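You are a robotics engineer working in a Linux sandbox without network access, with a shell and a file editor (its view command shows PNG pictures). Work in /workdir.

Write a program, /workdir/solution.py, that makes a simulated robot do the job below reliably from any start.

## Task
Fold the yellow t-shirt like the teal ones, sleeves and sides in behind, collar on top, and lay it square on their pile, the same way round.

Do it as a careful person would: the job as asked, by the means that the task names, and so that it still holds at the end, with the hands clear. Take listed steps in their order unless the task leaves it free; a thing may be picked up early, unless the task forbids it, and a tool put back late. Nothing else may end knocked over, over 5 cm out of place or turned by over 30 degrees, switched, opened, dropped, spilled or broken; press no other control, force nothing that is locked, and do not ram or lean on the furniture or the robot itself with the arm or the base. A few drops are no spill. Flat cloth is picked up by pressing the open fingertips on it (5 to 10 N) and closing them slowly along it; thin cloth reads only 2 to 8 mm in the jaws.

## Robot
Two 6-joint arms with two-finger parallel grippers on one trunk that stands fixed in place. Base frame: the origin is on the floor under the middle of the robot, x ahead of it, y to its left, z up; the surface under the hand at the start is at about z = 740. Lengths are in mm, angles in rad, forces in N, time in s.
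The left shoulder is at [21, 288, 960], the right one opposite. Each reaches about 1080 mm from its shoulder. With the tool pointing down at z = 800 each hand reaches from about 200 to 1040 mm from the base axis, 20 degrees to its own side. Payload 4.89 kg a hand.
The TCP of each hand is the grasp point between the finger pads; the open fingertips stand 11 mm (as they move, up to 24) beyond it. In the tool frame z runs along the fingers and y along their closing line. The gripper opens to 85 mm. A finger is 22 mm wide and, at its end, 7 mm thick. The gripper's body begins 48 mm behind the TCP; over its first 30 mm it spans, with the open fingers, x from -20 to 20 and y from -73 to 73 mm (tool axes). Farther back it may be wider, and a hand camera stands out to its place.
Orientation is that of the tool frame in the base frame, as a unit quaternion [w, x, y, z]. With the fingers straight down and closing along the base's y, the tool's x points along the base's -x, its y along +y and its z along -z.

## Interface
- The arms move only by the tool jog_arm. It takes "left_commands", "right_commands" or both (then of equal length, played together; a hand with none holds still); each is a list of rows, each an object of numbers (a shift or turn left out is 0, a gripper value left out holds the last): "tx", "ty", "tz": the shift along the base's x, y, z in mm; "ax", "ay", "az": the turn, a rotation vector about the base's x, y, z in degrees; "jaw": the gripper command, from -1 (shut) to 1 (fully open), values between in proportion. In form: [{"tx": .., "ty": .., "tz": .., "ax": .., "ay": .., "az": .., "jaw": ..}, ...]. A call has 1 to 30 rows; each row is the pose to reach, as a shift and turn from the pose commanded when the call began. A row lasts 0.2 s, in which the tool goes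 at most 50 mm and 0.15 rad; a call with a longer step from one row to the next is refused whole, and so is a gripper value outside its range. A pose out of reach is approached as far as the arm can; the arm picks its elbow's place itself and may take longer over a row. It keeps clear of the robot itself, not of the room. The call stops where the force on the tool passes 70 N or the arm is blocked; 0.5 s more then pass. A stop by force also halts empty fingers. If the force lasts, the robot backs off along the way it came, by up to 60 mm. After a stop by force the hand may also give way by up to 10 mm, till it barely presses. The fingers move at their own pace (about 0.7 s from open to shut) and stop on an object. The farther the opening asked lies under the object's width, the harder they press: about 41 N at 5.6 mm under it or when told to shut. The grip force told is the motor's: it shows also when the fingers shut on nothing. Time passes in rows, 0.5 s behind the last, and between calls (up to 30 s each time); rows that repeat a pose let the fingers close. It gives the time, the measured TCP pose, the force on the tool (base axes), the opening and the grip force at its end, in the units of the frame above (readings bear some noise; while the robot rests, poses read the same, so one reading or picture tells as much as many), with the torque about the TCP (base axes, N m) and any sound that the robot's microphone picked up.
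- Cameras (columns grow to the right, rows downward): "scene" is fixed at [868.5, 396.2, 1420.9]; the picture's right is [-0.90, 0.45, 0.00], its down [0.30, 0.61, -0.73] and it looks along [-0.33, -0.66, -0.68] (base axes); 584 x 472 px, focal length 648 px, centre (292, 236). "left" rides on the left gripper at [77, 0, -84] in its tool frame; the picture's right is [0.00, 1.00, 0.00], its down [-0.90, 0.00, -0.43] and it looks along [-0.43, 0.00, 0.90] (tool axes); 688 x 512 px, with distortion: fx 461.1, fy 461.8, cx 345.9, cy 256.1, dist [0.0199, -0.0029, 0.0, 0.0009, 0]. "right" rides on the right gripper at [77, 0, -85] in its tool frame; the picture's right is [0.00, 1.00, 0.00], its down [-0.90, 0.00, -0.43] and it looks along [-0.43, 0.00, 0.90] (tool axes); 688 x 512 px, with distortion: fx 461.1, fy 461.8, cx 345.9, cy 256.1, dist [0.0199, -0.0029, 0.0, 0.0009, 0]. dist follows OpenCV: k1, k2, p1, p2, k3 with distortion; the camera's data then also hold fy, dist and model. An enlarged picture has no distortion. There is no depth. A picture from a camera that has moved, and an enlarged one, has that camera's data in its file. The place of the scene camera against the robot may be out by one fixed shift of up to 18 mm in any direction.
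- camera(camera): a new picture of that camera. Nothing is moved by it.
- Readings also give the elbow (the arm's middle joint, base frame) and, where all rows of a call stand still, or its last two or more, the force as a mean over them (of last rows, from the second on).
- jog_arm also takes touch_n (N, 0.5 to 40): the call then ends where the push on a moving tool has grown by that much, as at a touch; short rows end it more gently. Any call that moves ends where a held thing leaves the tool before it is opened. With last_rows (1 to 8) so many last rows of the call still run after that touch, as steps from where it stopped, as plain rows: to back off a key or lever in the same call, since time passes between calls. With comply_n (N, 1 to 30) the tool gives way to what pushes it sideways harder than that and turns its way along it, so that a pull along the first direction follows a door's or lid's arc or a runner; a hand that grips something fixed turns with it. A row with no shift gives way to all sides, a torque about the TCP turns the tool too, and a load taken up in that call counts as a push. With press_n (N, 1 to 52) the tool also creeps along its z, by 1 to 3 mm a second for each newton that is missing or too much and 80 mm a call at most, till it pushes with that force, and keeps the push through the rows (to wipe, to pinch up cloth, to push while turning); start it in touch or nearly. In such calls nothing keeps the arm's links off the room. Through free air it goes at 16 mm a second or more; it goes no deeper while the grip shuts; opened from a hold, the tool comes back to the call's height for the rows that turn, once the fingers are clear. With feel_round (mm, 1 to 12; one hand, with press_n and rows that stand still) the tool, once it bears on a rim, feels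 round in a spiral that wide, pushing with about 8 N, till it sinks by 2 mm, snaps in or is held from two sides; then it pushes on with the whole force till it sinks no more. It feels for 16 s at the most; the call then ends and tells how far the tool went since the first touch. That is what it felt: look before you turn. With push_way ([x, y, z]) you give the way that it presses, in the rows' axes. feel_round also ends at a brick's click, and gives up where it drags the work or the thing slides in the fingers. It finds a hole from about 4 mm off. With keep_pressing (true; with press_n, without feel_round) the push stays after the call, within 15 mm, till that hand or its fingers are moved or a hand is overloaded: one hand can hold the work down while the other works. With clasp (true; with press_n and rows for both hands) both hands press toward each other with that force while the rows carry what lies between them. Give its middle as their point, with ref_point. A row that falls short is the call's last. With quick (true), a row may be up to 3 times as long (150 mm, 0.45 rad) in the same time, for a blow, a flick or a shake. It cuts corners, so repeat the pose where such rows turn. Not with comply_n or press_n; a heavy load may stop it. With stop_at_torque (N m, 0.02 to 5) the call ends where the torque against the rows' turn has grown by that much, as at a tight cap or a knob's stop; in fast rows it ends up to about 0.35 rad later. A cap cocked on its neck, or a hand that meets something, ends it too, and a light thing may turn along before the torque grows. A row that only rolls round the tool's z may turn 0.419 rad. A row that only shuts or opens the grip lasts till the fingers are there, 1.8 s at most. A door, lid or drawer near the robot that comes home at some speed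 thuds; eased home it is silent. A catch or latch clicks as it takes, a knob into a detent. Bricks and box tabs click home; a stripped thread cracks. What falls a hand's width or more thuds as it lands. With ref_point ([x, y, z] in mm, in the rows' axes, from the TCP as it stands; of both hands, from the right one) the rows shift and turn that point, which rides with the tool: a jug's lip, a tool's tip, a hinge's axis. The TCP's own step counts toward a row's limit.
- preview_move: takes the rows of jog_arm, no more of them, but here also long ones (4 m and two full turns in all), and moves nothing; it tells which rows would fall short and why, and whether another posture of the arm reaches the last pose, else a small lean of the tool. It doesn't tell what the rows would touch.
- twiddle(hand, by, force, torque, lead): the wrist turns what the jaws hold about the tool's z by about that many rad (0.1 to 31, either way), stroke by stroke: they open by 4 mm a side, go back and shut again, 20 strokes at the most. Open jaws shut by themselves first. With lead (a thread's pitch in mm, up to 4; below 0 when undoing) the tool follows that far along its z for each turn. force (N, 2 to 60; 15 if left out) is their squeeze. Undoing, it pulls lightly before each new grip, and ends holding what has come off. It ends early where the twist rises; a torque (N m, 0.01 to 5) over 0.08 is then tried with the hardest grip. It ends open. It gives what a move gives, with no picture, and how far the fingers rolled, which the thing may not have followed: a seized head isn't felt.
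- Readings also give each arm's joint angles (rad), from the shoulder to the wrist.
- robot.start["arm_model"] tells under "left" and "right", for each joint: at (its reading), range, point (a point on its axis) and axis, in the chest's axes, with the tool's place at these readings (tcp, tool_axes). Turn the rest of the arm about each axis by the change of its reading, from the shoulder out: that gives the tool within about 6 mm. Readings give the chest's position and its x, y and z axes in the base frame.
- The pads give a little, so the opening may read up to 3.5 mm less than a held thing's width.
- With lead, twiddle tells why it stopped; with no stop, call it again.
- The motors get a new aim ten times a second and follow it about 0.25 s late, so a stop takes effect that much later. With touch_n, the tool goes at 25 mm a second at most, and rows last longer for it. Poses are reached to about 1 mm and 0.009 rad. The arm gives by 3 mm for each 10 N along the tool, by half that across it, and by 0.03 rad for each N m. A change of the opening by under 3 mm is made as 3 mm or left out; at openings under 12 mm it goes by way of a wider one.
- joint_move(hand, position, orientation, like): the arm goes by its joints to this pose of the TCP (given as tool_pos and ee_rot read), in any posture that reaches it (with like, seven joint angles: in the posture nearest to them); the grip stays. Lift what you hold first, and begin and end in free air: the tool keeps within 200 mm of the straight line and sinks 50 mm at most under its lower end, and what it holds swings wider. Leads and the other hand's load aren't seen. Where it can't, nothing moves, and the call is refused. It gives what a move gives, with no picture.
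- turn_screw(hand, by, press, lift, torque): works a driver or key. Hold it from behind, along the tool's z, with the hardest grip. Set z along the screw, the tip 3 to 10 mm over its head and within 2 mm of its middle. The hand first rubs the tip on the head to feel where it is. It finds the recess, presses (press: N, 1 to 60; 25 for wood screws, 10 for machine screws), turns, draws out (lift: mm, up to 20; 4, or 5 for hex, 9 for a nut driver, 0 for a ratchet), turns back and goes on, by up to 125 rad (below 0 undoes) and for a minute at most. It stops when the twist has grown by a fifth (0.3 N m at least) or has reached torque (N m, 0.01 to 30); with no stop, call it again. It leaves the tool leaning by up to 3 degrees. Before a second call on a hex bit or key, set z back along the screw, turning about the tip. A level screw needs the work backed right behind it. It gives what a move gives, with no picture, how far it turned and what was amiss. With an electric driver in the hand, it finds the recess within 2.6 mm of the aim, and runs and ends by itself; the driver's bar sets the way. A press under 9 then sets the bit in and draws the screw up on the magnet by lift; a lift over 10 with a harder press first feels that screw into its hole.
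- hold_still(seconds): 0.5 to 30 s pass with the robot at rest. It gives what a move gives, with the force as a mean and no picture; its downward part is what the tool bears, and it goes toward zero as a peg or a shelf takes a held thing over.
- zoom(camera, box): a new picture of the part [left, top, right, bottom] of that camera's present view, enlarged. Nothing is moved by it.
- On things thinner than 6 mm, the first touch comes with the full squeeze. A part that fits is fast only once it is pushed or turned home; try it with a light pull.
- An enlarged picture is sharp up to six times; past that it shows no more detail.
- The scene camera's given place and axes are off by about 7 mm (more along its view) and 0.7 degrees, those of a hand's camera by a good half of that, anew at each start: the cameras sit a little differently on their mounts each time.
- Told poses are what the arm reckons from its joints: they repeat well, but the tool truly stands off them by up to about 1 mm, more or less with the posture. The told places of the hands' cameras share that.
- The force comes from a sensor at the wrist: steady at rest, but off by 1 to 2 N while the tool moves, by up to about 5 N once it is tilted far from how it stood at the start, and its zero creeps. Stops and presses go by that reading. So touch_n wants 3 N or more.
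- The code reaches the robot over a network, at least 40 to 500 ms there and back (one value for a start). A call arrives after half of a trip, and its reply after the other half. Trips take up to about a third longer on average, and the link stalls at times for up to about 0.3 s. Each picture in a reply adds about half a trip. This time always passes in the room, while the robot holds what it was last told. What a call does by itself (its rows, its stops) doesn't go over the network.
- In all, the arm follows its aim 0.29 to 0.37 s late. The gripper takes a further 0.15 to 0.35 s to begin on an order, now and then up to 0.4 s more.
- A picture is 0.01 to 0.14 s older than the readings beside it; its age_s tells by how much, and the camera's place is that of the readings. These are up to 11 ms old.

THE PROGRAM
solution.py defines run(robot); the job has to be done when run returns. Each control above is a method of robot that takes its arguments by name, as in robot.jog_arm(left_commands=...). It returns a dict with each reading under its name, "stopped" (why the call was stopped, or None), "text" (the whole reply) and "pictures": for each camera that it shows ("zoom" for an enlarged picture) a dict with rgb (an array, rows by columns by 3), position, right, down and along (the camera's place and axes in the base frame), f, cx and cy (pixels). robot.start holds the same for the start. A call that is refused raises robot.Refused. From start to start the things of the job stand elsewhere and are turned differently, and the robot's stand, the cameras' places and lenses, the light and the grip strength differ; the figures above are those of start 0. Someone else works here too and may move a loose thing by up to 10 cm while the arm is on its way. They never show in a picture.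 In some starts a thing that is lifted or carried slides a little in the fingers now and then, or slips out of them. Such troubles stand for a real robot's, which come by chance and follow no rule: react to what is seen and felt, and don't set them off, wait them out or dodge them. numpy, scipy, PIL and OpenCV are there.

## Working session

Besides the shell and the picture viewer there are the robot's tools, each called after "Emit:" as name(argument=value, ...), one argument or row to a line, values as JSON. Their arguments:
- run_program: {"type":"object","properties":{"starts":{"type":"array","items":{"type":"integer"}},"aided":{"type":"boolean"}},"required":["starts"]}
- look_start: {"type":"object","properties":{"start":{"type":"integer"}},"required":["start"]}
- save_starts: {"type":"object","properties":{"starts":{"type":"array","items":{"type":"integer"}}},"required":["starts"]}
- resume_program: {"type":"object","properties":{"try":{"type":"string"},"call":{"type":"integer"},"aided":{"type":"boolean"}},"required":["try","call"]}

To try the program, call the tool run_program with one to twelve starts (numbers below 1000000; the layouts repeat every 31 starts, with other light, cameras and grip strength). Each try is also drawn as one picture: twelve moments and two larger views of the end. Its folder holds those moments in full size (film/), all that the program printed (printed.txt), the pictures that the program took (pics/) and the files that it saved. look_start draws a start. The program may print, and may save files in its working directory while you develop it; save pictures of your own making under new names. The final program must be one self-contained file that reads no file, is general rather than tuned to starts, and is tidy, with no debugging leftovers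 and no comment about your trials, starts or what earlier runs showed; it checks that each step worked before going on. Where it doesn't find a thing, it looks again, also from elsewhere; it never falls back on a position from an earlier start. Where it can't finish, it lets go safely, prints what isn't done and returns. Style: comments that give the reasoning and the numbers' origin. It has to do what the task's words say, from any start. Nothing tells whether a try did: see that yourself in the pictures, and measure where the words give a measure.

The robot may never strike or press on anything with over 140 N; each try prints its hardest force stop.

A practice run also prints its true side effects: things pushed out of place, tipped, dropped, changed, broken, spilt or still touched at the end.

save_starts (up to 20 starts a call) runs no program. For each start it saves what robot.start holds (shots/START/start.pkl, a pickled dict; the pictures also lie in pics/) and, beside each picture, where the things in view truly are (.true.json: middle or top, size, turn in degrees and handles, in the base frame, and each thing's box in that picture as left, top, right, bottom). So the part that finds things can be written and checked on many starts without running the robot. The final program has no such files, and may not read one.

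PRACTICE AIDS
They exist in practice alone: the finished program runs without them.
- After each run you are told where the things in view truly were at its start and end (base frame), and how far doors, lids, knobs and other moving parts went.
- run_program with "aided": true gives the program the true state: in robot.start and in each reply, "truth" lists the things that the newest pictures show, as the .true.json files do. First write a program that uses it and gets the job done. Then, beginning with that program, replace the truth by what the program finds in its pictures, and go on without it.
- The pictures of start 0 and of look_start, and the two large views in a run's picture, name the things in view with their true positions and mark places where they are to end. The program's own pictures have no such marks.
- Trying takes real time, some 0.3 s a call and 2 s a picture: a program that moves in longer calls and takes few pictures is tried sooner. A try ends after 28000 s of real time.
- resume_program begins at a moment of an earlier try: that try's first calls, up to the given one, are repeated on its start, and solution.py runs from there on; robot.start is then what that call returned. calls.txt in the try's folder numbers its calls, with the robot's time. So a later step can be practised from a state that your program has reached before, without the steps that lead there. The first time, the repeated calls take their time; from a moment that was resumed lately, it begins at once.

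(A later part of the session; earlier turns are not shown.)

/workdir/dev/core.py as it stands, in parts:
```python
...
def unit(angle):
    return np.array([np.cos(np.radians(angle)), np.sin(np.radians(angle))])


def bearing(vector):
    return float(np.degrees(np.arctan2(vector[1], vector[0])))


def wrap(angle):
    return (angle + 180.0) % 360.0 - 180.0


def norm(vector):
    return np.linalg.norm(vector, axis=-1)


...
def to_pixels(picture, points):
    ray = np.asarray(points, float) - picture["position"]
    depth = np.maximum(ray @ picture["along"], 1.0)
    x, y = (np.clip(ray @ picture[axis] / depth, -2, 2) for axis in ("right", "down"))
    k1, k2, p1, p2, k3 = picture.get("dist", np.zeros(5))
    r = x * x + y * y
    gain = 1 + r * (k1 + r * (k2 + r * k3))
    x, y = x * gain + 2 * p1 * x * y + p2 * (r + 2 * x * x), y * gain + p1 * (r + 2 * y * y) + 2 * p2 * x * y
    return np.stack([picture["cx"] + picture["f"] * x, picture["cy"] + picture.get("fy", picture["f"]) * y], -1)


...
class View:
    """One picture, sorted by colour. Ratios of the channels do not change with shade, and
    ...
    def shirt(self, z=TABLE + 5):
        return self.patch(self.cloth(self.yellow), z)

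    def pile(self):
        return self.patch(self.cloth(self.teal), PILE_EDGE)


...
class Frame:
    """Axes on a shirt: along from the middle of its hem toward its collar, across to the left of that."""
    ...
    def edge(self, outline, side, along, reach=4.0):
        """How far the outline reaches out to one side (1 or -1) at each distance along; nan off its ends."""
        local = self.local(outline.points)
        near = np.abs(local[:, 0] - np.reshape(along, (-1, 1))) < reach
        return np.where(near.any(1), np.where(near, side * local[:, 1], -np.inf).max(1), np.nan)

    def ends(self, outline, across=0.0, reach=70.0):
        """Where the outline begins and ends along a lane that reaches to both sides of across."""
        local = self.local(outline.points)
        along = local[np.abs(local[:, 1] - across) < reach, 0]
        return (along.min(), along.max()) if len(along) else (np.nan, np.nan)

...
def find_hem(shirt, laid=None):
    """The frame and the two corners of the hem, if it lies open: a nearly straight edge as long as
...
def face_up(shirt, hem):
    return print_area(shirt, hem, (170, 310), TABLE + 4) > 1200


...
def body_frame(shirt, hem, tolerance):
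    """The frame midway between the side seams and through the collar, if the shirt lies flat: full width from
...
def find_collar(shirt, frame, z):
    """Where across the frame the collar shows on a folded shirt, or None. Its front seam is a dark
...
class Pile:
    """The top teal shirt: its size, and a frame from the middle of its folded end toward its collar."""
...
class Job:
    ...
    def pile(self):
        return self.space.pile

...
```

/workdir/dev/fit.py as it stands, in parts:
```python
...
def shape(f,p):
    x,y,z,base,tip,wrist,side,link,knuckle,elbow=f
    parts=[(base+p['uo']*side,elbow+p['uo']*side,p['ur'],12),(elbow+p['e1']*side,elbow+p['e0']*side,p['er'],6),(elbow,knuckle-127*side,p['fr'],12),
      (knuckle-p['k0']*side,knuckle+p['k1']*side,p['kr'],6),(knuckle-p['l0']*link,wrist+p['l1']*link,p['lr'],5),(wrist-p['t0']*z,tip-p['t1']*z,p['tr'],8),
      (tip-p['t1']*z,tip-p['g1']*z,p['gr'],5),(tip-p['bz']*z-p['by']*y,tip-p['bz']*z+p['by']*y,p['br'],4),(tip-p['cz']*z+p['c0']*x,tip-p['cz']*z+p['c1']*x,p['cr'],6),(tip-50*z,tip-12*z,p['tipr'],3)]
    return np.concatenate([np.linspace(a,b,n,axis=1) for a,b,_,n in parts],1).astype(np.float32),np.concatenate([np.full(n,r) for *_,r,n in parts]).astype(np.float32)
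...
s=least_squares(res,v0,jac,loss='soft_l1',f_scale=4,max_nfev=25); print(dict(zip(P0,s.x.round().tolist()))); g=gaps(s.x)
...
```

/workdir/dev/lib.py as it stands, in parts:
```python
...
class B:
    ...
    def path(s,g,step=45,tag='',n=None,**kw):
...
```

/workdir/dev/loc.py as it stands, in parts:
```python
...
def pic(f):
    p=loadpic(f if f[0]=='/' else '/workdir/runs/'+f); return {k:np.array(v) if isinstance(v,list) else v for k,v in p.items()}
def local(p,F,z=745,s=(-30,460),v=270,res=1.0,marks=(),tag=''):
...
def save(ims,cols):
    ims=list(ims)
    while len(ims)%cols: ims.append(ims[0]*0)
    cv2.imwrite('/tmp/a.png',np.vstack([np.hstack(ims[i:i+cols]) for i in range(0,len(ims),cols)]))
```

View /tmp/a.png

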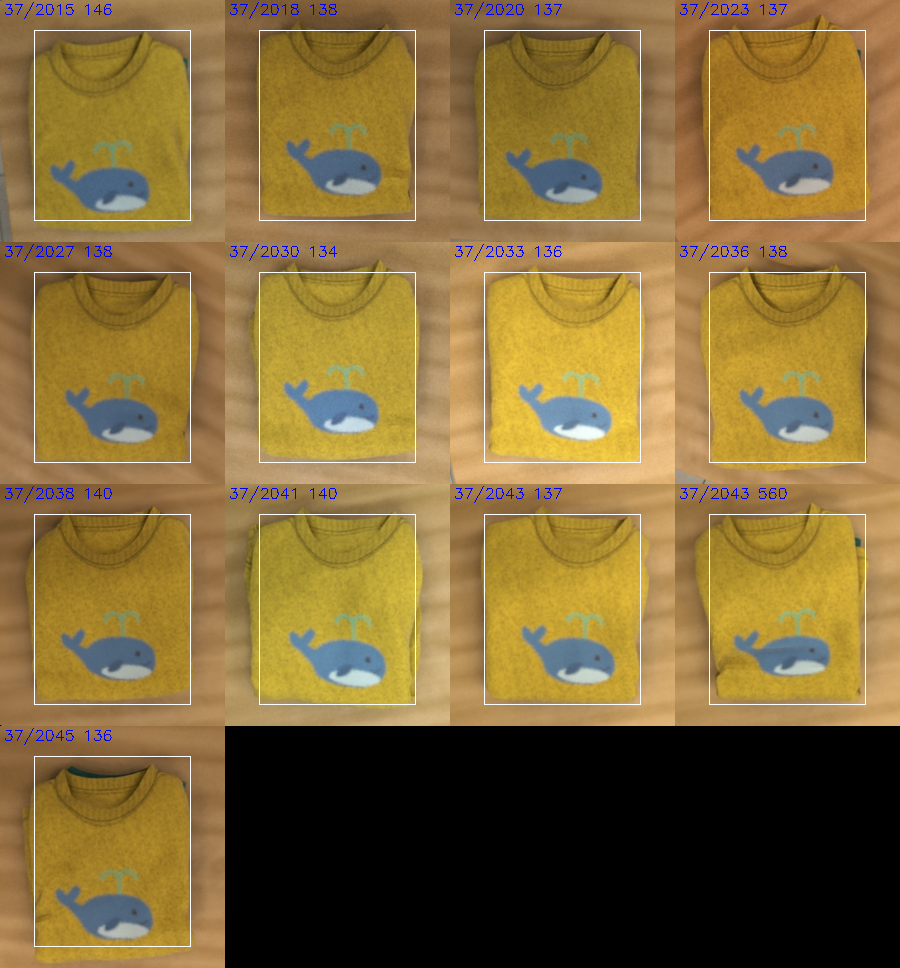

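View /workdir/runs/037_start2043/film.png

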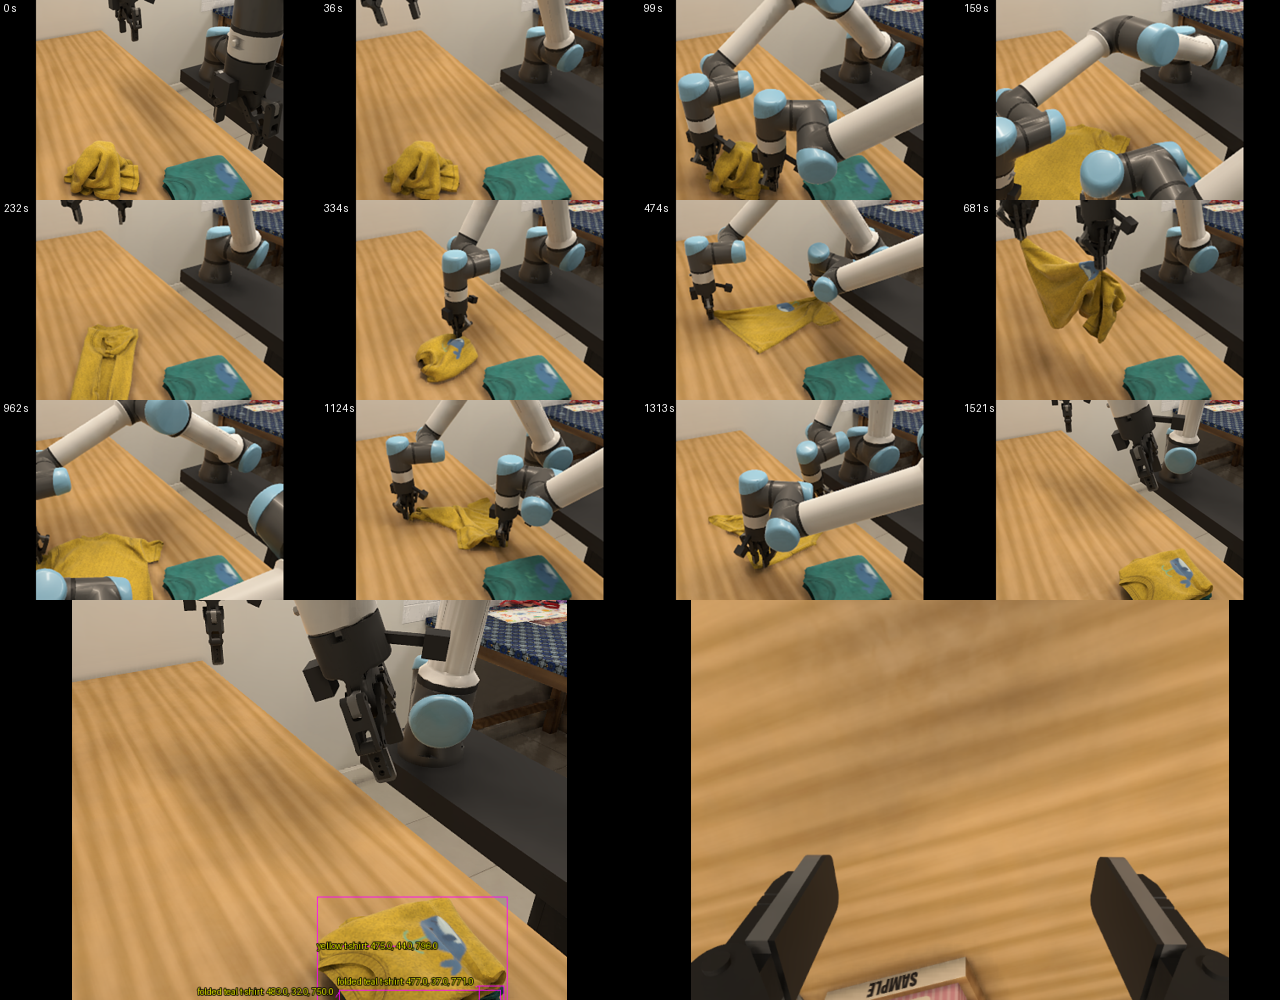

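View /workdir/runs/037_start2045/film.png

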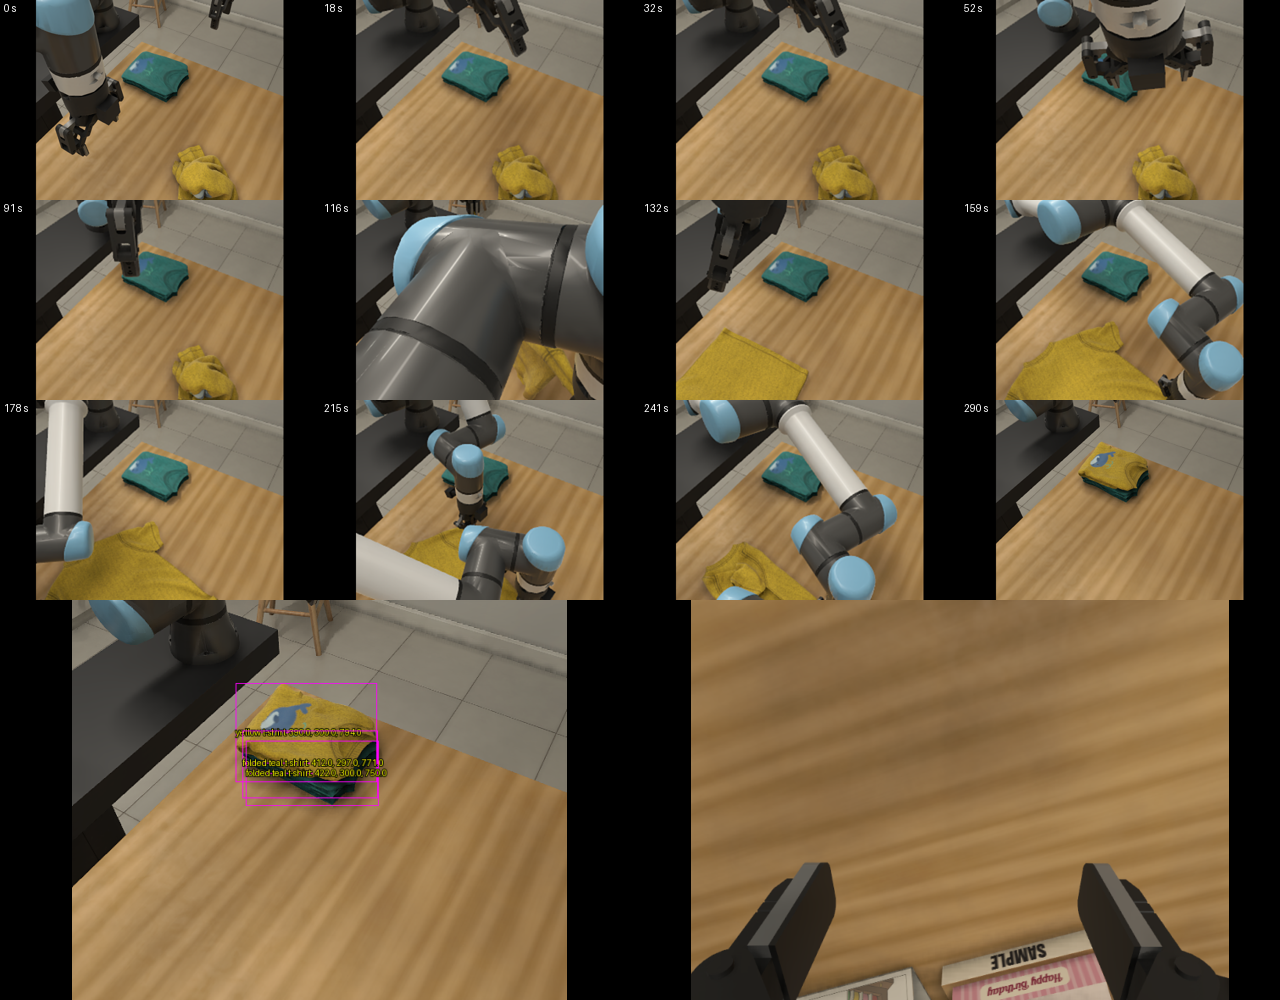

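```bash
cd /workdir; ls runs/037_start2043/film runs/037_start2043/pics | grep png | tr '\n' ' '; cat dev/loc.py; cat dev/st3.py | head -40; ls dev
```

```text
00_0s.png 01_36s.png 02_99s.png 03_159s.png 04_232s.png 05_334s.png 06_474s.png 07_681s.png 08_962s.png 09_1124s.png 10_1313s.png 11_1521s.png 000_left.png 000_right.png 000_scene.png 003_left.png 004_right.png 008_left.png 009_right.png 012_left.png 013_right.png 017_left.png 018_right.png 022_left.png 026_left.png 030_left.png 034_right.png 038_right.png 042_right.png 046_right.png 065_right.png 081_right.png 095_right.png 108_right.png 121_right.png 124_left.png 137_left.png 151_right.png 154_right.png 167_right.png 170_right.png 186_right.png 201_right.png 216_right.png 219_right.png 231_right.png 243_right.png 255_right.png 270_right.png 273_right.png 287_right.png 302_right.png 315_right.png 330_right.png 333_right.png 348_right.png 362_right.png 374_right.png 386_left.png 399_right.png 402_right.png 417_right.png 431_right.png 434_right.png 446_right.png 460_right.png 463_right.png 479_right.png 494_right.png 509_right.png 520_right.png 531_right.png 543_right.png 546_right.png 549_left.png 560_left.png import sys; sys.path.insert(0,'/workdir/dev')
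from core import *; import core; from lib import loadpic
core.note=lambda *a:0
def pic(f):
    p=loadpic(f if f[0]=='/' else '/workdir/runs/'+f); return {k:np.array(v) if isinstance(v,list) else v for k,v in p.items()}
def local(p,F,z=745,s=(-30,460),v=270,res=1.0,marks=(),tag=''):
    S,V=np.meshgrid(np.arange(s[1],s[0],-res),np.arange(v,-v,-res),indexing='ij')
    X=F.point(S,V); uv=to_pixels(p,np.concatenate([X,np.full(S.shape+(1,),z)],-1)).astype(np.float32)
    im=cv2.remap(p['rgb'],uv[...,0],uv[...,1],cv2.INTER_LINEAR)[:,:,::-1].copy()
    px=lambda a,b:(int((v-b)/res),int((s[1]-a)/res))
    for a in range(0,s[1],50):
        cv2.putText(im,str(a),(2,px(a,0)[1]+4),0,0.4,(255,255,255),1)
        for b in range(-250,251,50): cv2.circle(im,px(a,b),1,(255,255,255),-1)
    for m in marks: cv2.circle(im,px(*m),4,(0,0,255),1)
    cv2.putText(im,tag,(40,14),0,0.5,(255,0,0),1)
    return im
def save(ims,cols):
    ims=list(ims)
    while len(ims)%cols: ims.append(ims[0]*0)
    cv2.imwrite('/tmp/a.png',np.vstack([np.hstack(ims[i:i+cols]) for i in range(0,len(ims),cols)]))
import sys,glob,re,os; sys.path.insert(0,'/workdir/dev')
from loc import *; from data import PILE
# st3.py PREFIX "[(start,k)]" [res]: the k-th folding of a run
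res=float(sys.argv[3]) if len(sys.argv)>3 else 1.6
rows=[]
for n,k in eval(sys.argv[2]):
    r=sorted(glob.glob(f'/workdir/runs/{sys.argv[1]}*_start{n}'))[-1]; L=open(r+'/log.txt').read().split('\n')
    Q=[(f,pic(f)) for f in sorted(glob.glob(r+'/pics/*t.png'))[10:]]
    Q=[(f,p,View(p).shirt(),View(p).shirt(794)) for f,p in Q]; Q=[q for q in Q if q[2]]
    i0=[i for i,l in enumerate(L) if l.startswith('frame')][k]; m=re.findall(r'-?[\d.]+',L[i0]); F=Frame([float(m[0]),float(m[1])],float(m[2]))
    x,y,a=PILE[n%31]; c0=np.array([x,y]); ims=[]
    for i,l in enumerate(L):
        if l.startswith('shirt'): c=np.array(re.findall(r'-?\d+',l)[:3],float)
        if i>i0 and l.startswith(('FOLD','RESULT')):
            on=l[0]=='R'; f,p,*_=min(Q,key=lambda q:abs(q[2+on].area-c[2])+100*norm(q[2+on].centre-c[:2])); j=len(ims)
            ims.append(local(p,Frame(c0-215*unit(a+90),a+90) if on else F,z=792 if on else 745,s=(-45,455),v=260 if j==0 else 240 if j==1 else 130,res=res,tag=f'{n} {os.path.basename(f)[:3]}'))
            if on: break
        if i>i0 and l.startswith(('OPEN','SPREAD')): break
    rows.append(np.hstack(ims))
w=max(r.shape[1] for r in rows); save([np.pad(r,((0,0),(0,w-r.shape[1]),(0,0))) for r in rows],1)
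__pycache__
bt.py
build.sh
cal.py
cast.py
cast2.py
cast3.py
ce.py
cmp.py
cmp2.py
cmp3.py
col.py
core.py
core_old.py
data.py
dry.py
fake.py
final.sh
fit.py
flt.py
glare.py
grip.py
lib.py
loc.py
maps.pkl
maps.py
maps2.py
mk.sh
mkr.sh
ov.py
plantest.py
res.py
res2.py
seq.py
seq2.py
sheet.py
st2.py
st3.py
stages.py
sub.py
sum.py
tail.py
tr.py
two.py
```

```bash
cd /workdir; cat > dev/meas.py <<'E'
import sys,glob,re,os; sys.path.insert(0,'/workdir/dev')
from loc import *; from data import PILE
# measure the last picture of each run against the pile as seen in the same run's close look
ims=[]
for g in sys.argv[1].split():
  for r in sorted(glob.glob('/workdir/runs/'+g)):
    n=int(r.split('start')[-1].split('_')[0]); x,y,a=PILE[n%31]; c=np.array([x,y]); F=Frame(c,a+90)
    fs=sorted(glob.glob(r+'/pics/*t.png')); f=fs[-1]; p=pic(f); sh=View(p).shirt(794)
    pl=None
    for q in fs[-2::-1]:
        pp=pic(q); o=View(pp).pile()
        if o and o.whole and pp['position'][2]<1262: pl=Pile(o); break
    same=q.split('_')[-1]==f.split('_')[-1]
    fr=pl.frame
    near,far=fr.ends(sh,reach=150)
    sides=np.array([fr.edge(sh,s,np.linspace(near+20,far-45,12)) for s in (1,-1)]); us=np.median(sides,1); mo=sides.max(1); le=sides.min(1)
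    col=find_collar(sh,fr,802)
    print(n,'samecam' if same else 'other','pile %.0fx%.0f'%(pl.length,pl.width),'| len %.0f wid %.0f max %.0f'%(far-near,us.sum(),mo.sum()),'| fold end %+.0f collar end %+.0f'%(near,far-pl.length),'sides',np.round(us-pl.width/2),'most',np.round(mo-pl.width/2),'bulge',np.round(mo-us),'collar %+.0f'%(col-(us[0]-us[1])/2 if col is not None else 999))
E
python dev/meas.py "037_*"; python - <<'E'
import sys; sys.path.insert(0,'/workdir/dev')
from loc import *; from data import PILE
ims=[]
for n,f in ((2043,'137_left'),(2043,'560_left'),(2045,None)):
    import glob
    r=f'/workdir/runs/037_start{n}'; f=f'{r}/pics/{f}.png' if f else sorted(glob.glob(r+'/pics/*t.png'))[-1]
    x,y,a=PILE[n%31]; F=Frame(np.array([x,y])-150*unit(a+90),a+90)
    ims.append(local(pic(f),F,z=792,s=(0,300),v=135,res=0.6,tag=str(n)))
save(ims,3)
E
```

```text
2015 samecam pile 222x183 | len 237 wid 189 max 196 | fold end -6 collar end +9 sides [ 8. -2.] most [11.  2.] bulge [2. 4.] collar +17
2018 samecam pile 220x181 | len 231 wid 182 max 190 | fold end -0 collar end +11 sides [ 3. -2.] most [4. 5.] bulge [1. 7.] collar -6
2020 samecam pile 220x182 | len 227 wid 192 max 200 | fold end -5 collar end +2 sides [8. 2.] most [11.  7.] bulge [4. 5.] collar -3
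2023 samecam pile 220x181 | len 243 wid 195 max 200 | fold end -4 collar end +19 sides [11.  2.] most [14.  4.] bulge [3. 2.] collar +5
2027 samecam pile 216x178 | len 230 wid 191 max 200 | fold end -4 collar end +9 sides [4. 9.] most [ 7. 16.] bulge [2. 7.] collar -11
2030 samecam pile 218x180 | len 237 wid 192 max 203 | fold end +1 collar end +20 sides [8. 4.] most [16.  7.] bulge [9. 3.] collar +2
2033 samecam pile 216x178 | len 236 wid 180 max 188 | fold end -6 collar end +14 sides [-1.  3.] most [2. 8.] bulge [3. 5.] collar -16
2036 samecam pile 220x181 | len 244 wid 189 max 199 | fold end -5 collar end +20 sides [8. 0.] most [14.  5.] bulge [6. 4.] collar -8
2038 samecam pile 217x179 | len 230 wid 193 max 199 | fold end +0 collar end +13 sides [9. 5.] most [14.  6.] bulge [5. 1.] collar +4
2041 samecam pile 225x186 | len 238 wid 203 max 212 | fold end -5 collar end +8 sides [9. 8.] most [16. 10.] bulge [7. 2.] collar -6
2043 samecam pile 220x181 | len 235 wid 187 max 206 | fold end +3 collar end +18 sides [ 8. -3.] most [20.  6.] bulge [11.  8.] collar +13
2045 samecam pile 222x182 | len 234 wid 193 max 201 | fold end -15 collar end -3 sides [11. -1.] most [15.  4.] bulge [4. 4.] collar +4
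```

View /tmp/a.png

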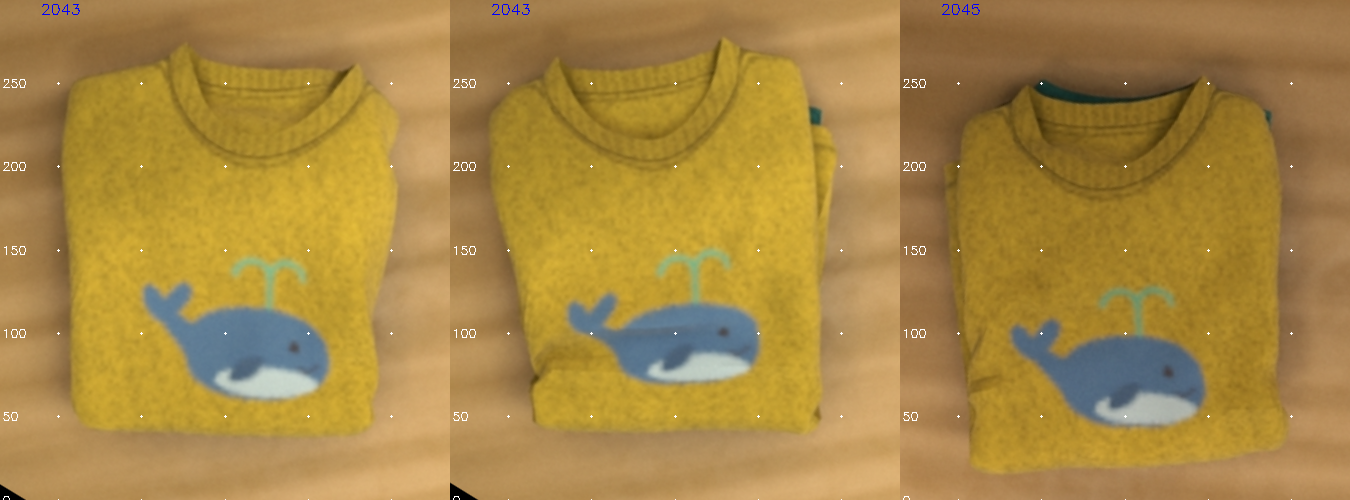

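```bash
cd /workdir; cat > dev/st4.py <<'E'
import sys,glob,re,os; sys.path.insert(0,'/workdir/dev')
from loc import *; from data import PILE
# stages of the first folding from the pictures alone
res=float(sys.argv[3]) if len(sys.argv)>3 else 1.6
rows=[]
for n in eval(sys.argv[2]):
    r=sorted(glob.glob(f'/workdir/runs/{sys.argv[1]}*_start{n}'))[-1]
    fs=[f for f in sorted(glob.glob(r+'/pics/*t.png')) if int(os.path.basename(f)[:3])>60]
    x,y,a=PILE[n%31]; c0=np.array([x,y]); F=None; ims=[]
    for f in fs:
        p=pic(f); v=View(p); s=v.shirt()
        if not s: continue
        tag=f'{n} {os.path.basename(f)[:3]}'
        if F is None:
            h=find_hem(s,None) or None
            if h and not face_up(s,h[0]) and abs(wrap(h[0].heading-180))<95:
                F=body_frame(s,h[0],24)
                if F is not None: ims=[local(p,F,s=(-45,455),v=260,res=res,tag=tag)]
            continue
        if norm(s.centre-c0)<70:
            ims.append(local(p,Frame(c0-215*unit(a+90),a+90),z=792,s=(-45,455),v=130,res=res,tag=tag)); break
        if p['position'][2]>1262 or norm(v.pile().centre-c0 if v.pile() else np.array([999,0]))>50 or 1:
            if s.whole and abs(wrap(bearing(-np.array(p['down'])[:2])-F.heading-180))<25: ims.append(local(p,F,s=(-45,455),v=240 if len(ims)==1 else 130,res=res,tag=tag))
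    rows.append(np.hstack(ims[:6]))
w=max(r.shape[1] for r in rows); save([np.pad(r,((0,0),(0,w-r.shape[1]),(0,0))) for r in rows],1)
E
python dev/st4.py 037 "[2043,2015,2033,2027]" 1.3
```

```text
(no output)
```

View /tmp/a.png

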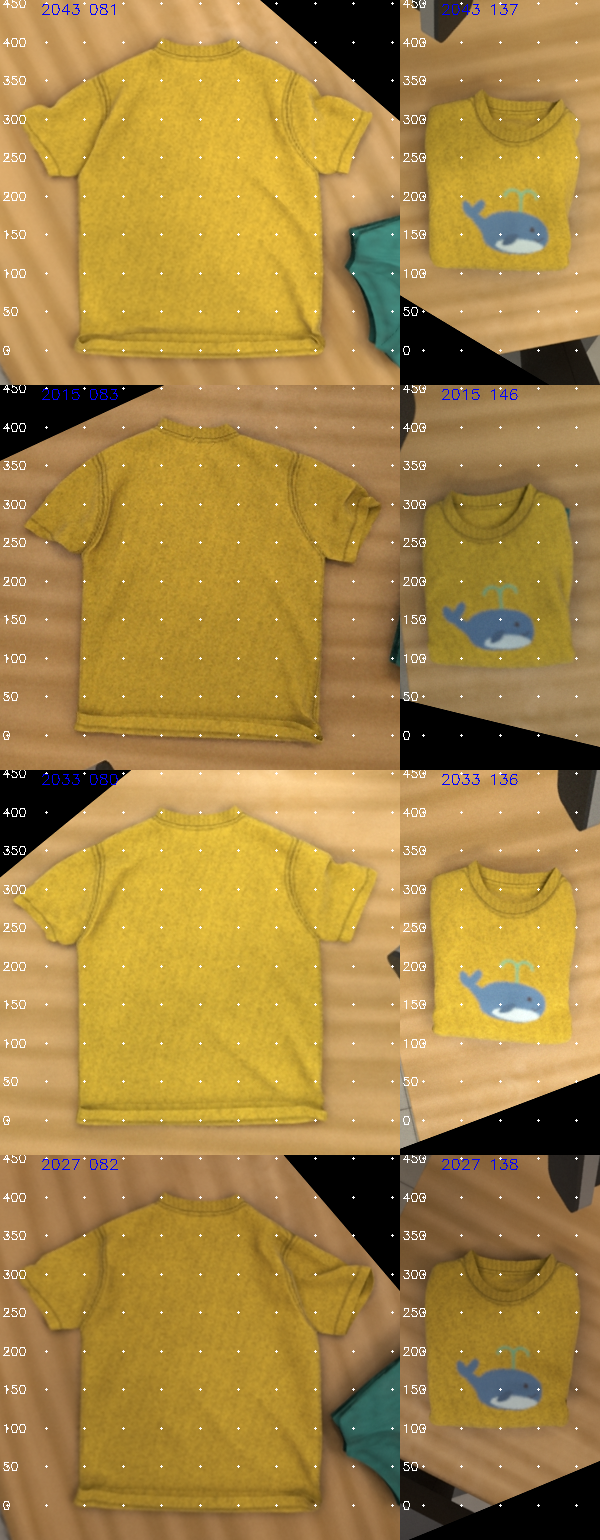

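```bash
cd /workdir; sed -i "s/if s.whole and abs(wrap(bearing(-np.array(p\['down'\])\[:2\])-F.heading-180))<25:/if p['position'][2]>1236 and norm(to_plane(p,[[346,220]],745)[0]-s.centre)<130:/" dev/st4.py; python dev/st4.py 037 "[2043,2015,2033,2027]" 1.3
```

```text
(no output)
```

View /tmp/a.png

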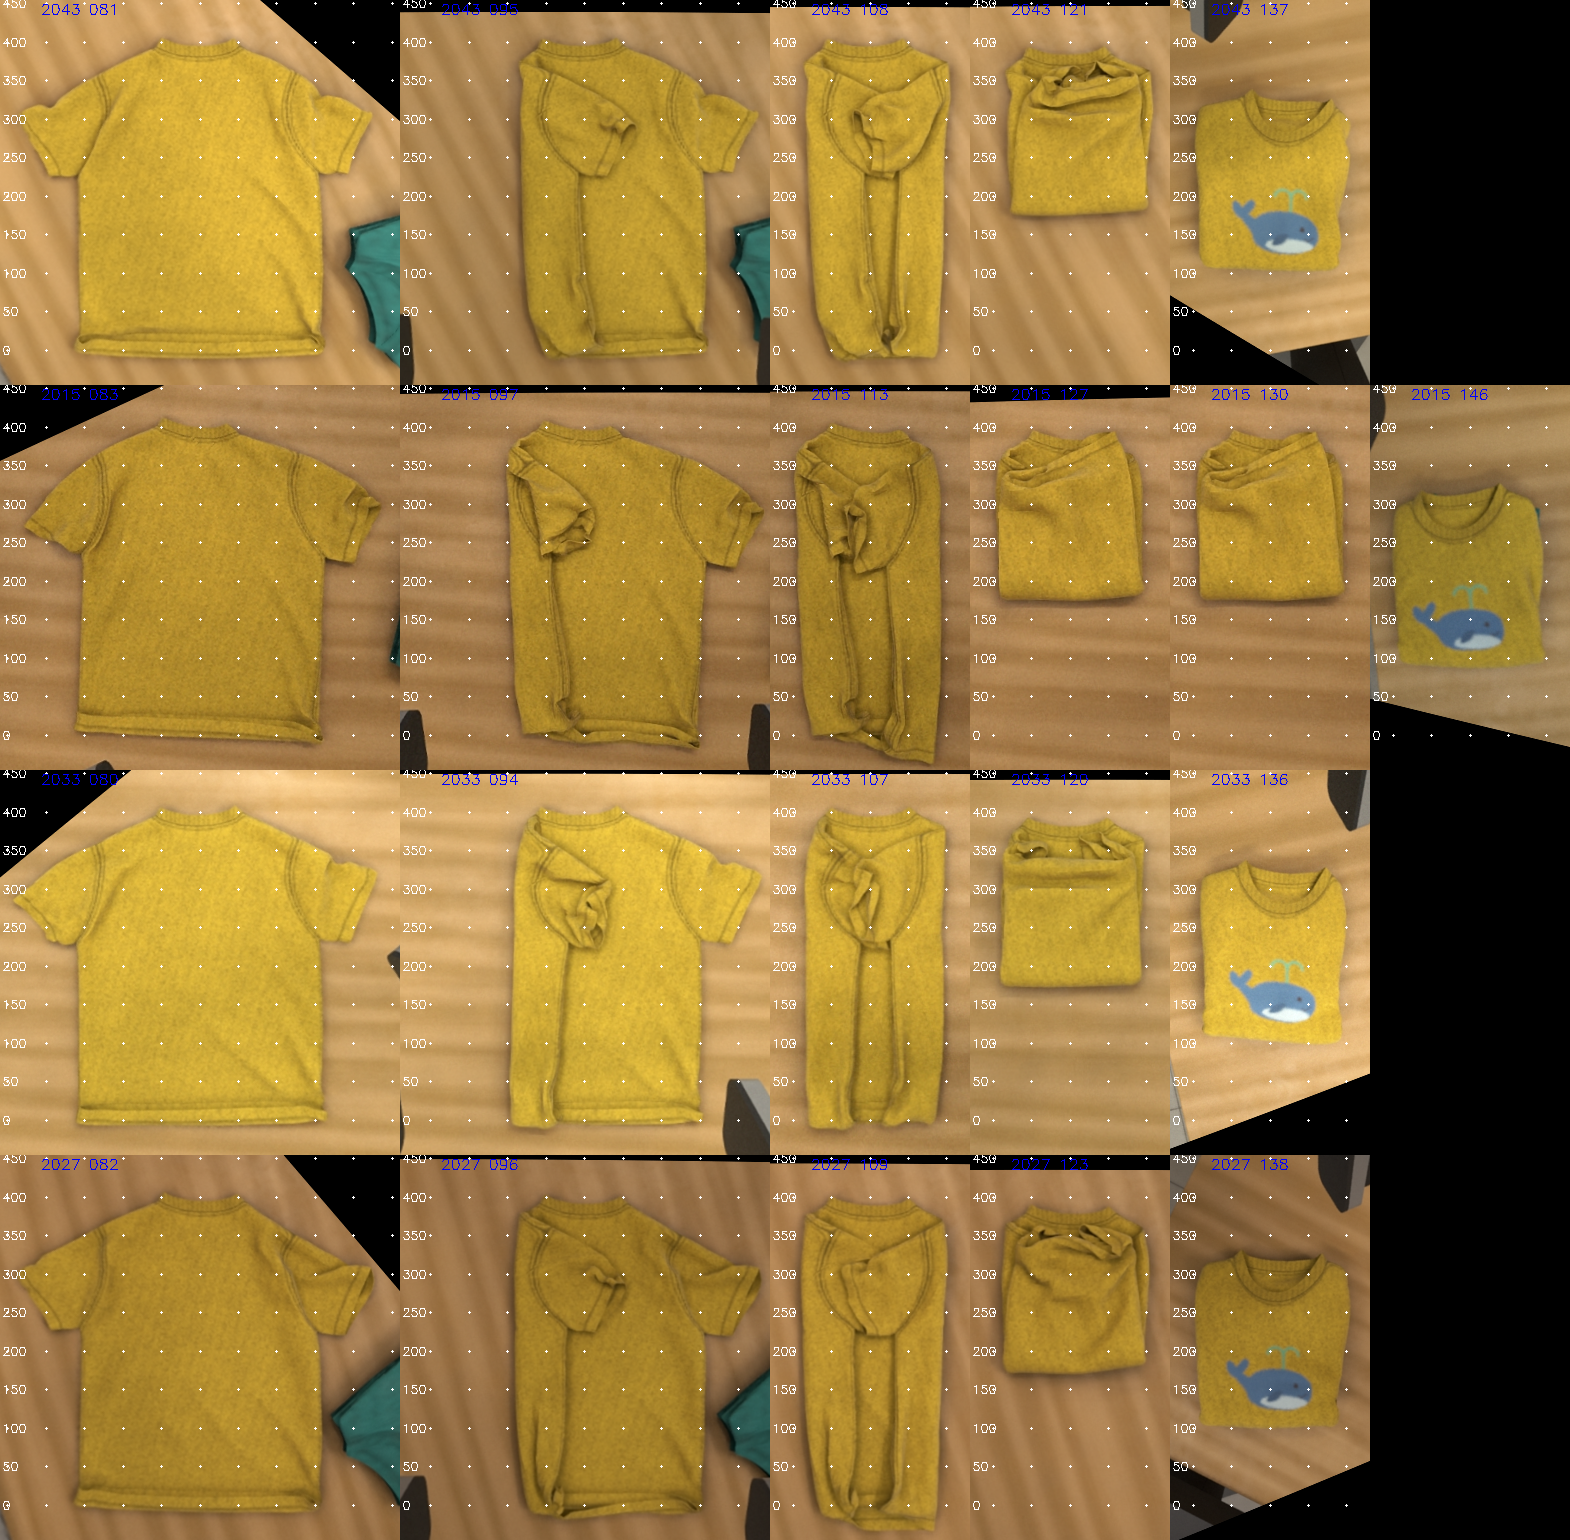

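Emit:
run_program(
  starts=[3008,3009,3011,3014,3016,3018,3021,3024,3027,3031,3034,3036],
  aided=false,
)

```text
start 3008: the program ran to its end; ended at 316 s after 109 calls; force stops 0; side effects: none; picture: runs/038_start3008/film.png
truly, at the start (base frame, mm): yellow t-shirt middle [687.0, -144.0, 772.0], its own corners (two of the hem, then the upper outer ends) [[765.0, -130.0, 741.0], [694.0, -146.0, 741.0], [627.0, -51.0, 741.0], [750.0, -214.0, 741.0]], the middle of its top edge [601.0, -131.0, 745.0], 20% lying open; folded teal t-shirt middle [458.0, 144.0, 771.0], turned -74.0 degrees; folded teal t-shirt middle [465.0, 150.0, 750.0], turned -75.0 degrees
truly, at the end (base frame, mm): yellow t-shirt middle [447.0, 142.0, 796.0], its own corners (two of the hem, then the upper outer ends) [[521.0, 226.0, 783.0], [535.0, 134.0, 785.0], [457.0, 176.0, 804.0], [493.0, 129.0, 794.0]], the middle of its top edge [561.0, 165.0, 783.0], 29% lying open
The shirt lies folded on the pile.

start 3009: the program ran to its end; ended at 650 s after 237 calls; force stops 0; side effects: none; picture: runs/038_start3009/film.png
truly, at the start (base frame, mm): yellow t-shirt middle [746.0, -135.0, 772.0], its own corners (two of the hem, then the upper outer ends) [[824.0, -122.0, 741.0], [753.0, -138.0, 741.0], [687.0, -41.0, 741.0], [808.0, -206.0, 741.0]], the middle of its top edge [660.0, -120.0, 745.0], 20% lying open; folded teal t-shirt middle [383.0, 160.0, 771.0], turned -89.0 degrees; folded teal t-shirt middle [390.0, 161.0, 750.0], turned -90.0 degrees
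truly, at the end (base frame, mm): yellow t-shirt middle [376.0, 159.0, 795.0], its own corners (two of the hem, then the upper outer ends) [[465.0, 228.0, 797.0], [440.0, 124.0, 795.0], [448.0, 166.0, 794.0], [375.0, 186.0, 792.0]], the middle of its top edge [496.0, 168.0, 782.0], 29% lying open; folded teal t-shirt middle [390.0, 161.0, 750.0], turned -90.0 degrees
Setback: a pinch took too little cloth
Folding it anew: its size differs from the pile's
The shirt lies folded on the pile.

start 3011: the program ran to its end; ended at 288 s after 109 calls; force stops 0; side effects: none; picture: runs/038_start3011/film.png
truly, at the start (base frame, mm): yellow t-shirt middle [758.0, -7.0, 772.0], its own corners (two of the hem, then the upper outer ends) [[836.0, 8.0, 741.0], [765.0, -10.0, 741.0], [696.0, 84.0, 741.0], [823.0, -76.0, 741.0]], the middle of its top edge [672.0, 4.0, 745.0], 20% lying open; folded teal t-shirt middle [392.0, 243.0, 771.0], turned -99.0 degrees; folded teal t-shirt middle [398.0, 236.0, 750.0], turned -100.0 degrees
truly, at the end (base frame, mm): yellow t-shirt middle [383.0, 248.0, 796.0], its own corners (two of the hem, then the upper outer ends) [[480.0, 277.0, 785.0], [468.0, 190.0, 787.0], [407.0, 271.0, 804.0], [418.0, 233.0, 794.0]], the middle of its top edge [497.0, 230.0, 783.0], 28% lying open; folded teal t-shirt middle [392.0, 243.0, 771.0], turned -99.0 degrees; folded teal t-shirt middle [398.0, 236.0, 750.0], turned -100.0 degrees
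The shirt lies folded on the pile.

start 3014: the program ran to its end; ended at 302 s after 109 calls; force stops 0; side effects: none; picture: runs/038_start3014/film.png
truly, at the start (base frame, mm): yellow t-shirt middle [739.0, 98.0, 772.0], its own corners (two of the hem, then the upper outer ends) [[814.0, 73.0, 741.0], [744.0, 93.0, 741.0], [730.0, 208.0, 741.0], [761.0, 7.0, 741.0]], the middle of its top edge [669.0, 151.0, 745.0], 21% lying open; folded teal t-shirt middle [477.0, 267.0, 771.0], turned -81.0 degrees; folded teal t-shirt middle [485.0, 275.0, 750.0], turned -82.0 degrees
truly, at the end (base frame, mm): yellow t-shirt middle [468.0, 270.0, 796.0], its own corners (two of the hem, then the upper outer ends) [[542.0, 339.0, 794.0], [554.0, 245.0, 787.0], [490.0, 302.0, 801.0], [500.0, 265.0, 795.0]], the middle of its top edge [588.0, 299.0, 782.0], 29% lying open; folded teal t-shirt middle [477.0, 267.0, 771.0], turned -81.0 degrees; folded teal t-shirt middle [485.0, 275.0, 750.0], turned -82.0 degrees
The shirt lies folded on the pile.

start 3016: the program ran to its end; ended at 286 s after 109 calls; force stops 0; side effects: none; picture: runs/038_start3016/film.png
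truly, at the start (base frame, mm): yellow t-shirt middle [761.0, -54.0, 772.0], its own corners (two of the hem, then the upper outer ends) [[840.0, -67.0, 741.0], [767.0, -59.0, 741.0], [733.0, 52.0, 741.0], [799.0, -141.0, 741.0]], the middle of its top edge [684.0, -15.0, 745.0], 21% lying open; folded teal t-shirt middle [482.0, 176.0, 771.0], turned -63.0 degrees; folded teal t-shirt middle [487.0, 175.0, 750.0], turned -64.0 degrees
truly, at the end (base frame, mm): yellow t-shirt middle [468.0, 170.0, 796.0], its own corners (two of the hem, then the upper outer ends) [[534.0, 240.0, 785.0], [558.0, 178.0, 795.0], [483.0, 202.0, 804.0], [490.0, 171.0, 793.0]], the middle of its top edge [577.0, 221.0, 783.0], 28% lying open; folded teal t-shirt middle [482.0, 176.0, 771.0], turned -63.0 degrees; folded teal t-shirt middle [487.0, 175.0, 750.0], turned -64.0 degrees
The shirt lies folded on the pile.

start 3018: the program ran to its end; ended at 293 s after 110 calls; force stops 0; side effects: none; picture: runs/038_start3018/film.png
truly, at the start (base frame, mm): yellow t-shirt middle [760.0, -36.0, 772.0], its own corners (two of the hem, then the upper outer ends) [[839.0, -35.0, 741.0], [766.0, -40.0, 741.0], [715.0, 65.0, 741.0], [810.0, -116.0, 741.0]], the middle of its top edge [677.0, -9.0, 745.0], 21% lying open; folded teal t-shirt middle [483.0, 188.0, 771.0], turned -111.0 degrees; folded teal t-shirt middle [488.0, 188.0, 750.0], turned -112.0 degrees
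truly, at the end (base frame, mm): yellow t-shirt middle [470.0, 197.0, 797.0], its own corners (two of the hem, then the upper outer ends) [[558.0, 205.0, 791.0], [523.0, 122.0, 795.0], [461.0, 206.0, 804.0], [488.0, 187.0, 799.0]], the middle of its top edge [581.0, 158.0, 783.0], 27% lying open; folded teal t-shirt middle [483.0, 188.0, 771.0], turned -111.0 degrees; folded teal t-shirt middle [488.0, 188.0, 750.0], turned -112.0 degrees
The shirt lies folded on the pile.

start 3021: the program ran to its end; ended at 342 s after 111 calls; force stops 0; side effects: none; picture: runs/038_start3021/film.png
truly, at the start (base frame, mm): yellow t-shirt middle [804.0, -56.0, 772.0], its own corners (two of the hem, then the upper outer ends) [[882.0, -46.0, 741.0], [811.0, -59.0, 741.0], [748.0, 40.0, 741.0], [863.0, -129.0, 741.0]], the middle of its top edge [719.0, -38.0, 745.0], 20% lying open; folded teal t-shirt middle [507.0, 213.0, 771.0], turned -67.0 degrees; folded teal t-shirt middle [512.0, 215.0, 750.0], turned -68.0 degrees
truly, at the end (base frame, mm): yellow t-shirt middle [497.0, 213.0, 796.0], its own corners (two of the hem, then the upper outer ends) [[530.0, 294.0, 804.0], [602.0, 201.0, 785.0], [507.0, 241.0, 803.0], [545.0, 229.0, 790.0]], the middle of its top edge [607.0, 252.0, 783.0], 30% lying open; folded teal t-shirt middle [507.0, 213.0, 771.0], turned -67.0 degrees; folded teal t-shirt middle [512.0, 215.0, 750.0], turned -68.0 degrees
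The shirt lies folded on the pile.

start 3024: the program ran to its end; ended at 307 s after 111 calls; force stops 0; side effects: none; picture: runs/038_start3024/film.png
truly, at the start (base frame, mm): yellow t-shirt middle [713.0, 105.0, 772.0], its own corners (two of the hem, then the upper outer ends) [[792.0, 113.0, 741.0], [720.0, 102.0, 741.0], [659.0, 201.0, 741.0], [772.0, 31.0, 741.0]], the middle of its top edge [629.0, 123.0, 745.0], 21% lying open; folded teal t-shirt middle [423.0, 209.0, 771.0], turned -89.0 degrees; folded teal t-shirt middle [430.0, 211.0, 750.0], turned -90.0 degrees
truly, at the end (base frame, mm): yellow t-shirt middle [413.0, 215.0, 795.0], its own corners (two of the hem, then the upper outer ends) [[499.0, 250.0, 788.0], [471.0, 208.0, 794.0], [439.0, 246.0, 805.0], [447.0, 192.0, 798.0]], the middle of its top edge [535.0, 230.0, 783.0], 28% lying open; folded teal t-shirt middle [423.0, 209.0, 771.0], turned -89.0 degrees; folded teal t-shirt middle [430.0, 211.0, 750.0], turned -90.0 degrees
The shirt lies folded on the pile.

start 3027: the program ran to its end; ended at 279 s after 109 calls; force stops 0; side effects: none; picture: runs/038_start3027/film.png
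truly, at the start (base frame, mm): yellow t-shirt middle [646.0, -56.0, 772.0], its own corners (two of the hem, then the upper outer ends) [[720.0, -84.0, 741.0], [650.0, -62.0, 741.0], [640.0, 54.0, 741.0], [665.0, -149.0, 741.0]], the middle of its top edge [578.0, -2.0, 745.0], 20% lying open; folded teal t-shirt middle [398.0, 193.0, 771.0], turned -82.0 degrees; folded teal t-shirt middle [406.0, 200.0, 750.0], turned -83.0 degrees
truly, at the end (base frame, mm): yellow t-shirt middle [384.0, 192.0, 797.0], its own corners (two of the hem, then the upper outer ends) [[457.0, 266.0, 789.0], [468.0, 165.0, 790.0], [421.0, 211.0, 802.0], [387.0, 179.0, 795.0]], the middle of its top edge [495.0, 218.0, 783.0], 28% lying open; folded teal t-shirt middle [398.0, 193.0, 771.0], turned -81.0 degrees; folded teal t-shirt middle [406.0, 200.0, 750.0], turned -83.0 degrees
The shirt lies folded on the pile.

start 3031: the program ran to its end; ended at 292 s after 112 calls; force stops 0; side effects: none; picture: runs/038_start3031/film.png
truly, at the start (base frame, mm): yellow t-shirt middle [810.0, 124.0, 772.0], its own corners (two of the hem, then the upper outer ends) [[883.0, 155.0, 741.0], [818.0, 123.0, 741.0], [731.0, 201.0, 741.0], [888.0, 70.0, 741.0]], the middle of its top edge [724.0, 118.0, 745.0], 20% lying open; folded teal t-shirt middle [459.0, 345.0, 771.0], turned -77.0 degrees; folded teal t-shirt middle [467.0, 354.0, 750.0], turned -78.0 degrees
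truly, at the end (base frame, mm): yellow t-shirt middle [453.0, 348.0, 794.0], its own corners (two of the hem, then the upper outer ends) [[510.0, 420.0, 790.0], [556.0, 314.0, 788.0], [463.0, 380.0, 801.0], [502.0, 329.0, 786.0]], the middle of its top edge [569.0, 368.0, 783.0], 30% lying open; folded teal t-shirt middle [459.0, 345.0, 771.0], turned -77.0 degrees; folded teal t-shirt middle [467.0, 354.0, 750.0], turned -78.0 degrees
The shirt lies folded on the pile.

start 3034: the program ran to its end; ended at 2131 s after 782 calls; force stops 0; side effects: none; picture: runs/038_start3034/film.png
truly, at the start (base frame, mm): yellow t-shirt middle [713.0, 157.0, 772.0], its own corners (two of the hem, then the upper outer ends) [[792.0, 151.0, 741.0], [719.0, 153.0, 741.0], [676.0, 261.0, 741.0], [757.0, 74.0, 741.0]], the middle of its top edge [633.0, 190.0, 745.0], 21% lying open; folded teal t-shirt middle [373.0, 345.0, 771.0], turned -84.0 degrees; folded teal t-shirt middle [382.0, 351.0, 750.0], turned -85.0 degrees
truly, at the end (base frame, mm): yellow t-shirt middle [257.0, -70.0, 759.0], its own corners (two of the hem, then the upper outer ends) [[219.0, -262.0, 757.0], [267.0, -151.0, 772.0], [200.0, 50.0, 791.0], [321.0, 14.0, 743.0]], the middle of its top edge [345.0, 37.0, 750.0], 30% lying open; folded teal t-shirt middle [373.0, 345.0, 771.0], turned -84.0 degrees; folded teal t-shirt middle [382.0, 351.0, 750.0], turned -85.0 degrees
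Folding it anew: its size differs from the pile's; its edges are off the pile's; something sticks out
Folding it anew: its collar is not in the middle
Folding it anew: something sticks out; its collar is not in the middle
Setback: a pinch took too little cloth
Not done: the shirt is not on the pile

start 3036: the program ran to its end; ended at 279 s after 112 calls; force stops 0; side effects: none; picture: runs/038_start3036/film.png
truly, at the start (base frame, mm): yellow t-shirt middle [731.0, -1.0, 772.0], its own corners (two of the hem, then the upper outer ends) [[805.0, 28.0, 741.0], [739.0, -3.0, 741.0], [653.0, 77.0, 741.0], [807.0, -57.0, 741.0]], the middle of its top edge [644.0, -6.0, 745.0], 20% lying open; folded teal t-shirt middle [360.0, 211.0, 771.0], turned -81.0 degrees; folded teal t-shirt middle [368.0, 219.0, 750.0], turned -82.0 degrees
truly, at the end (base frame, mm): yellow t-shirt middle [349.0, 214.0, 796.0], its own corners (two of the hem, then the upper outer ends) [[413.0, 273.0, 786.0], [427.0, 191.0, 787.0], [377.0, 240.0, 797.0], [388.0, 188.0, 792.0]], the middle of its top edge [466.0, 236.0, 783.0], 29% lying open; folded teal t-shirt middle [360.0, 211.0, 771.0], turned -81.0 degrees; folded teal t-shirt middle [368.0, 219.0, 750.0], turned -82.0 degrees
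The shirt lies folded on the pile.
```

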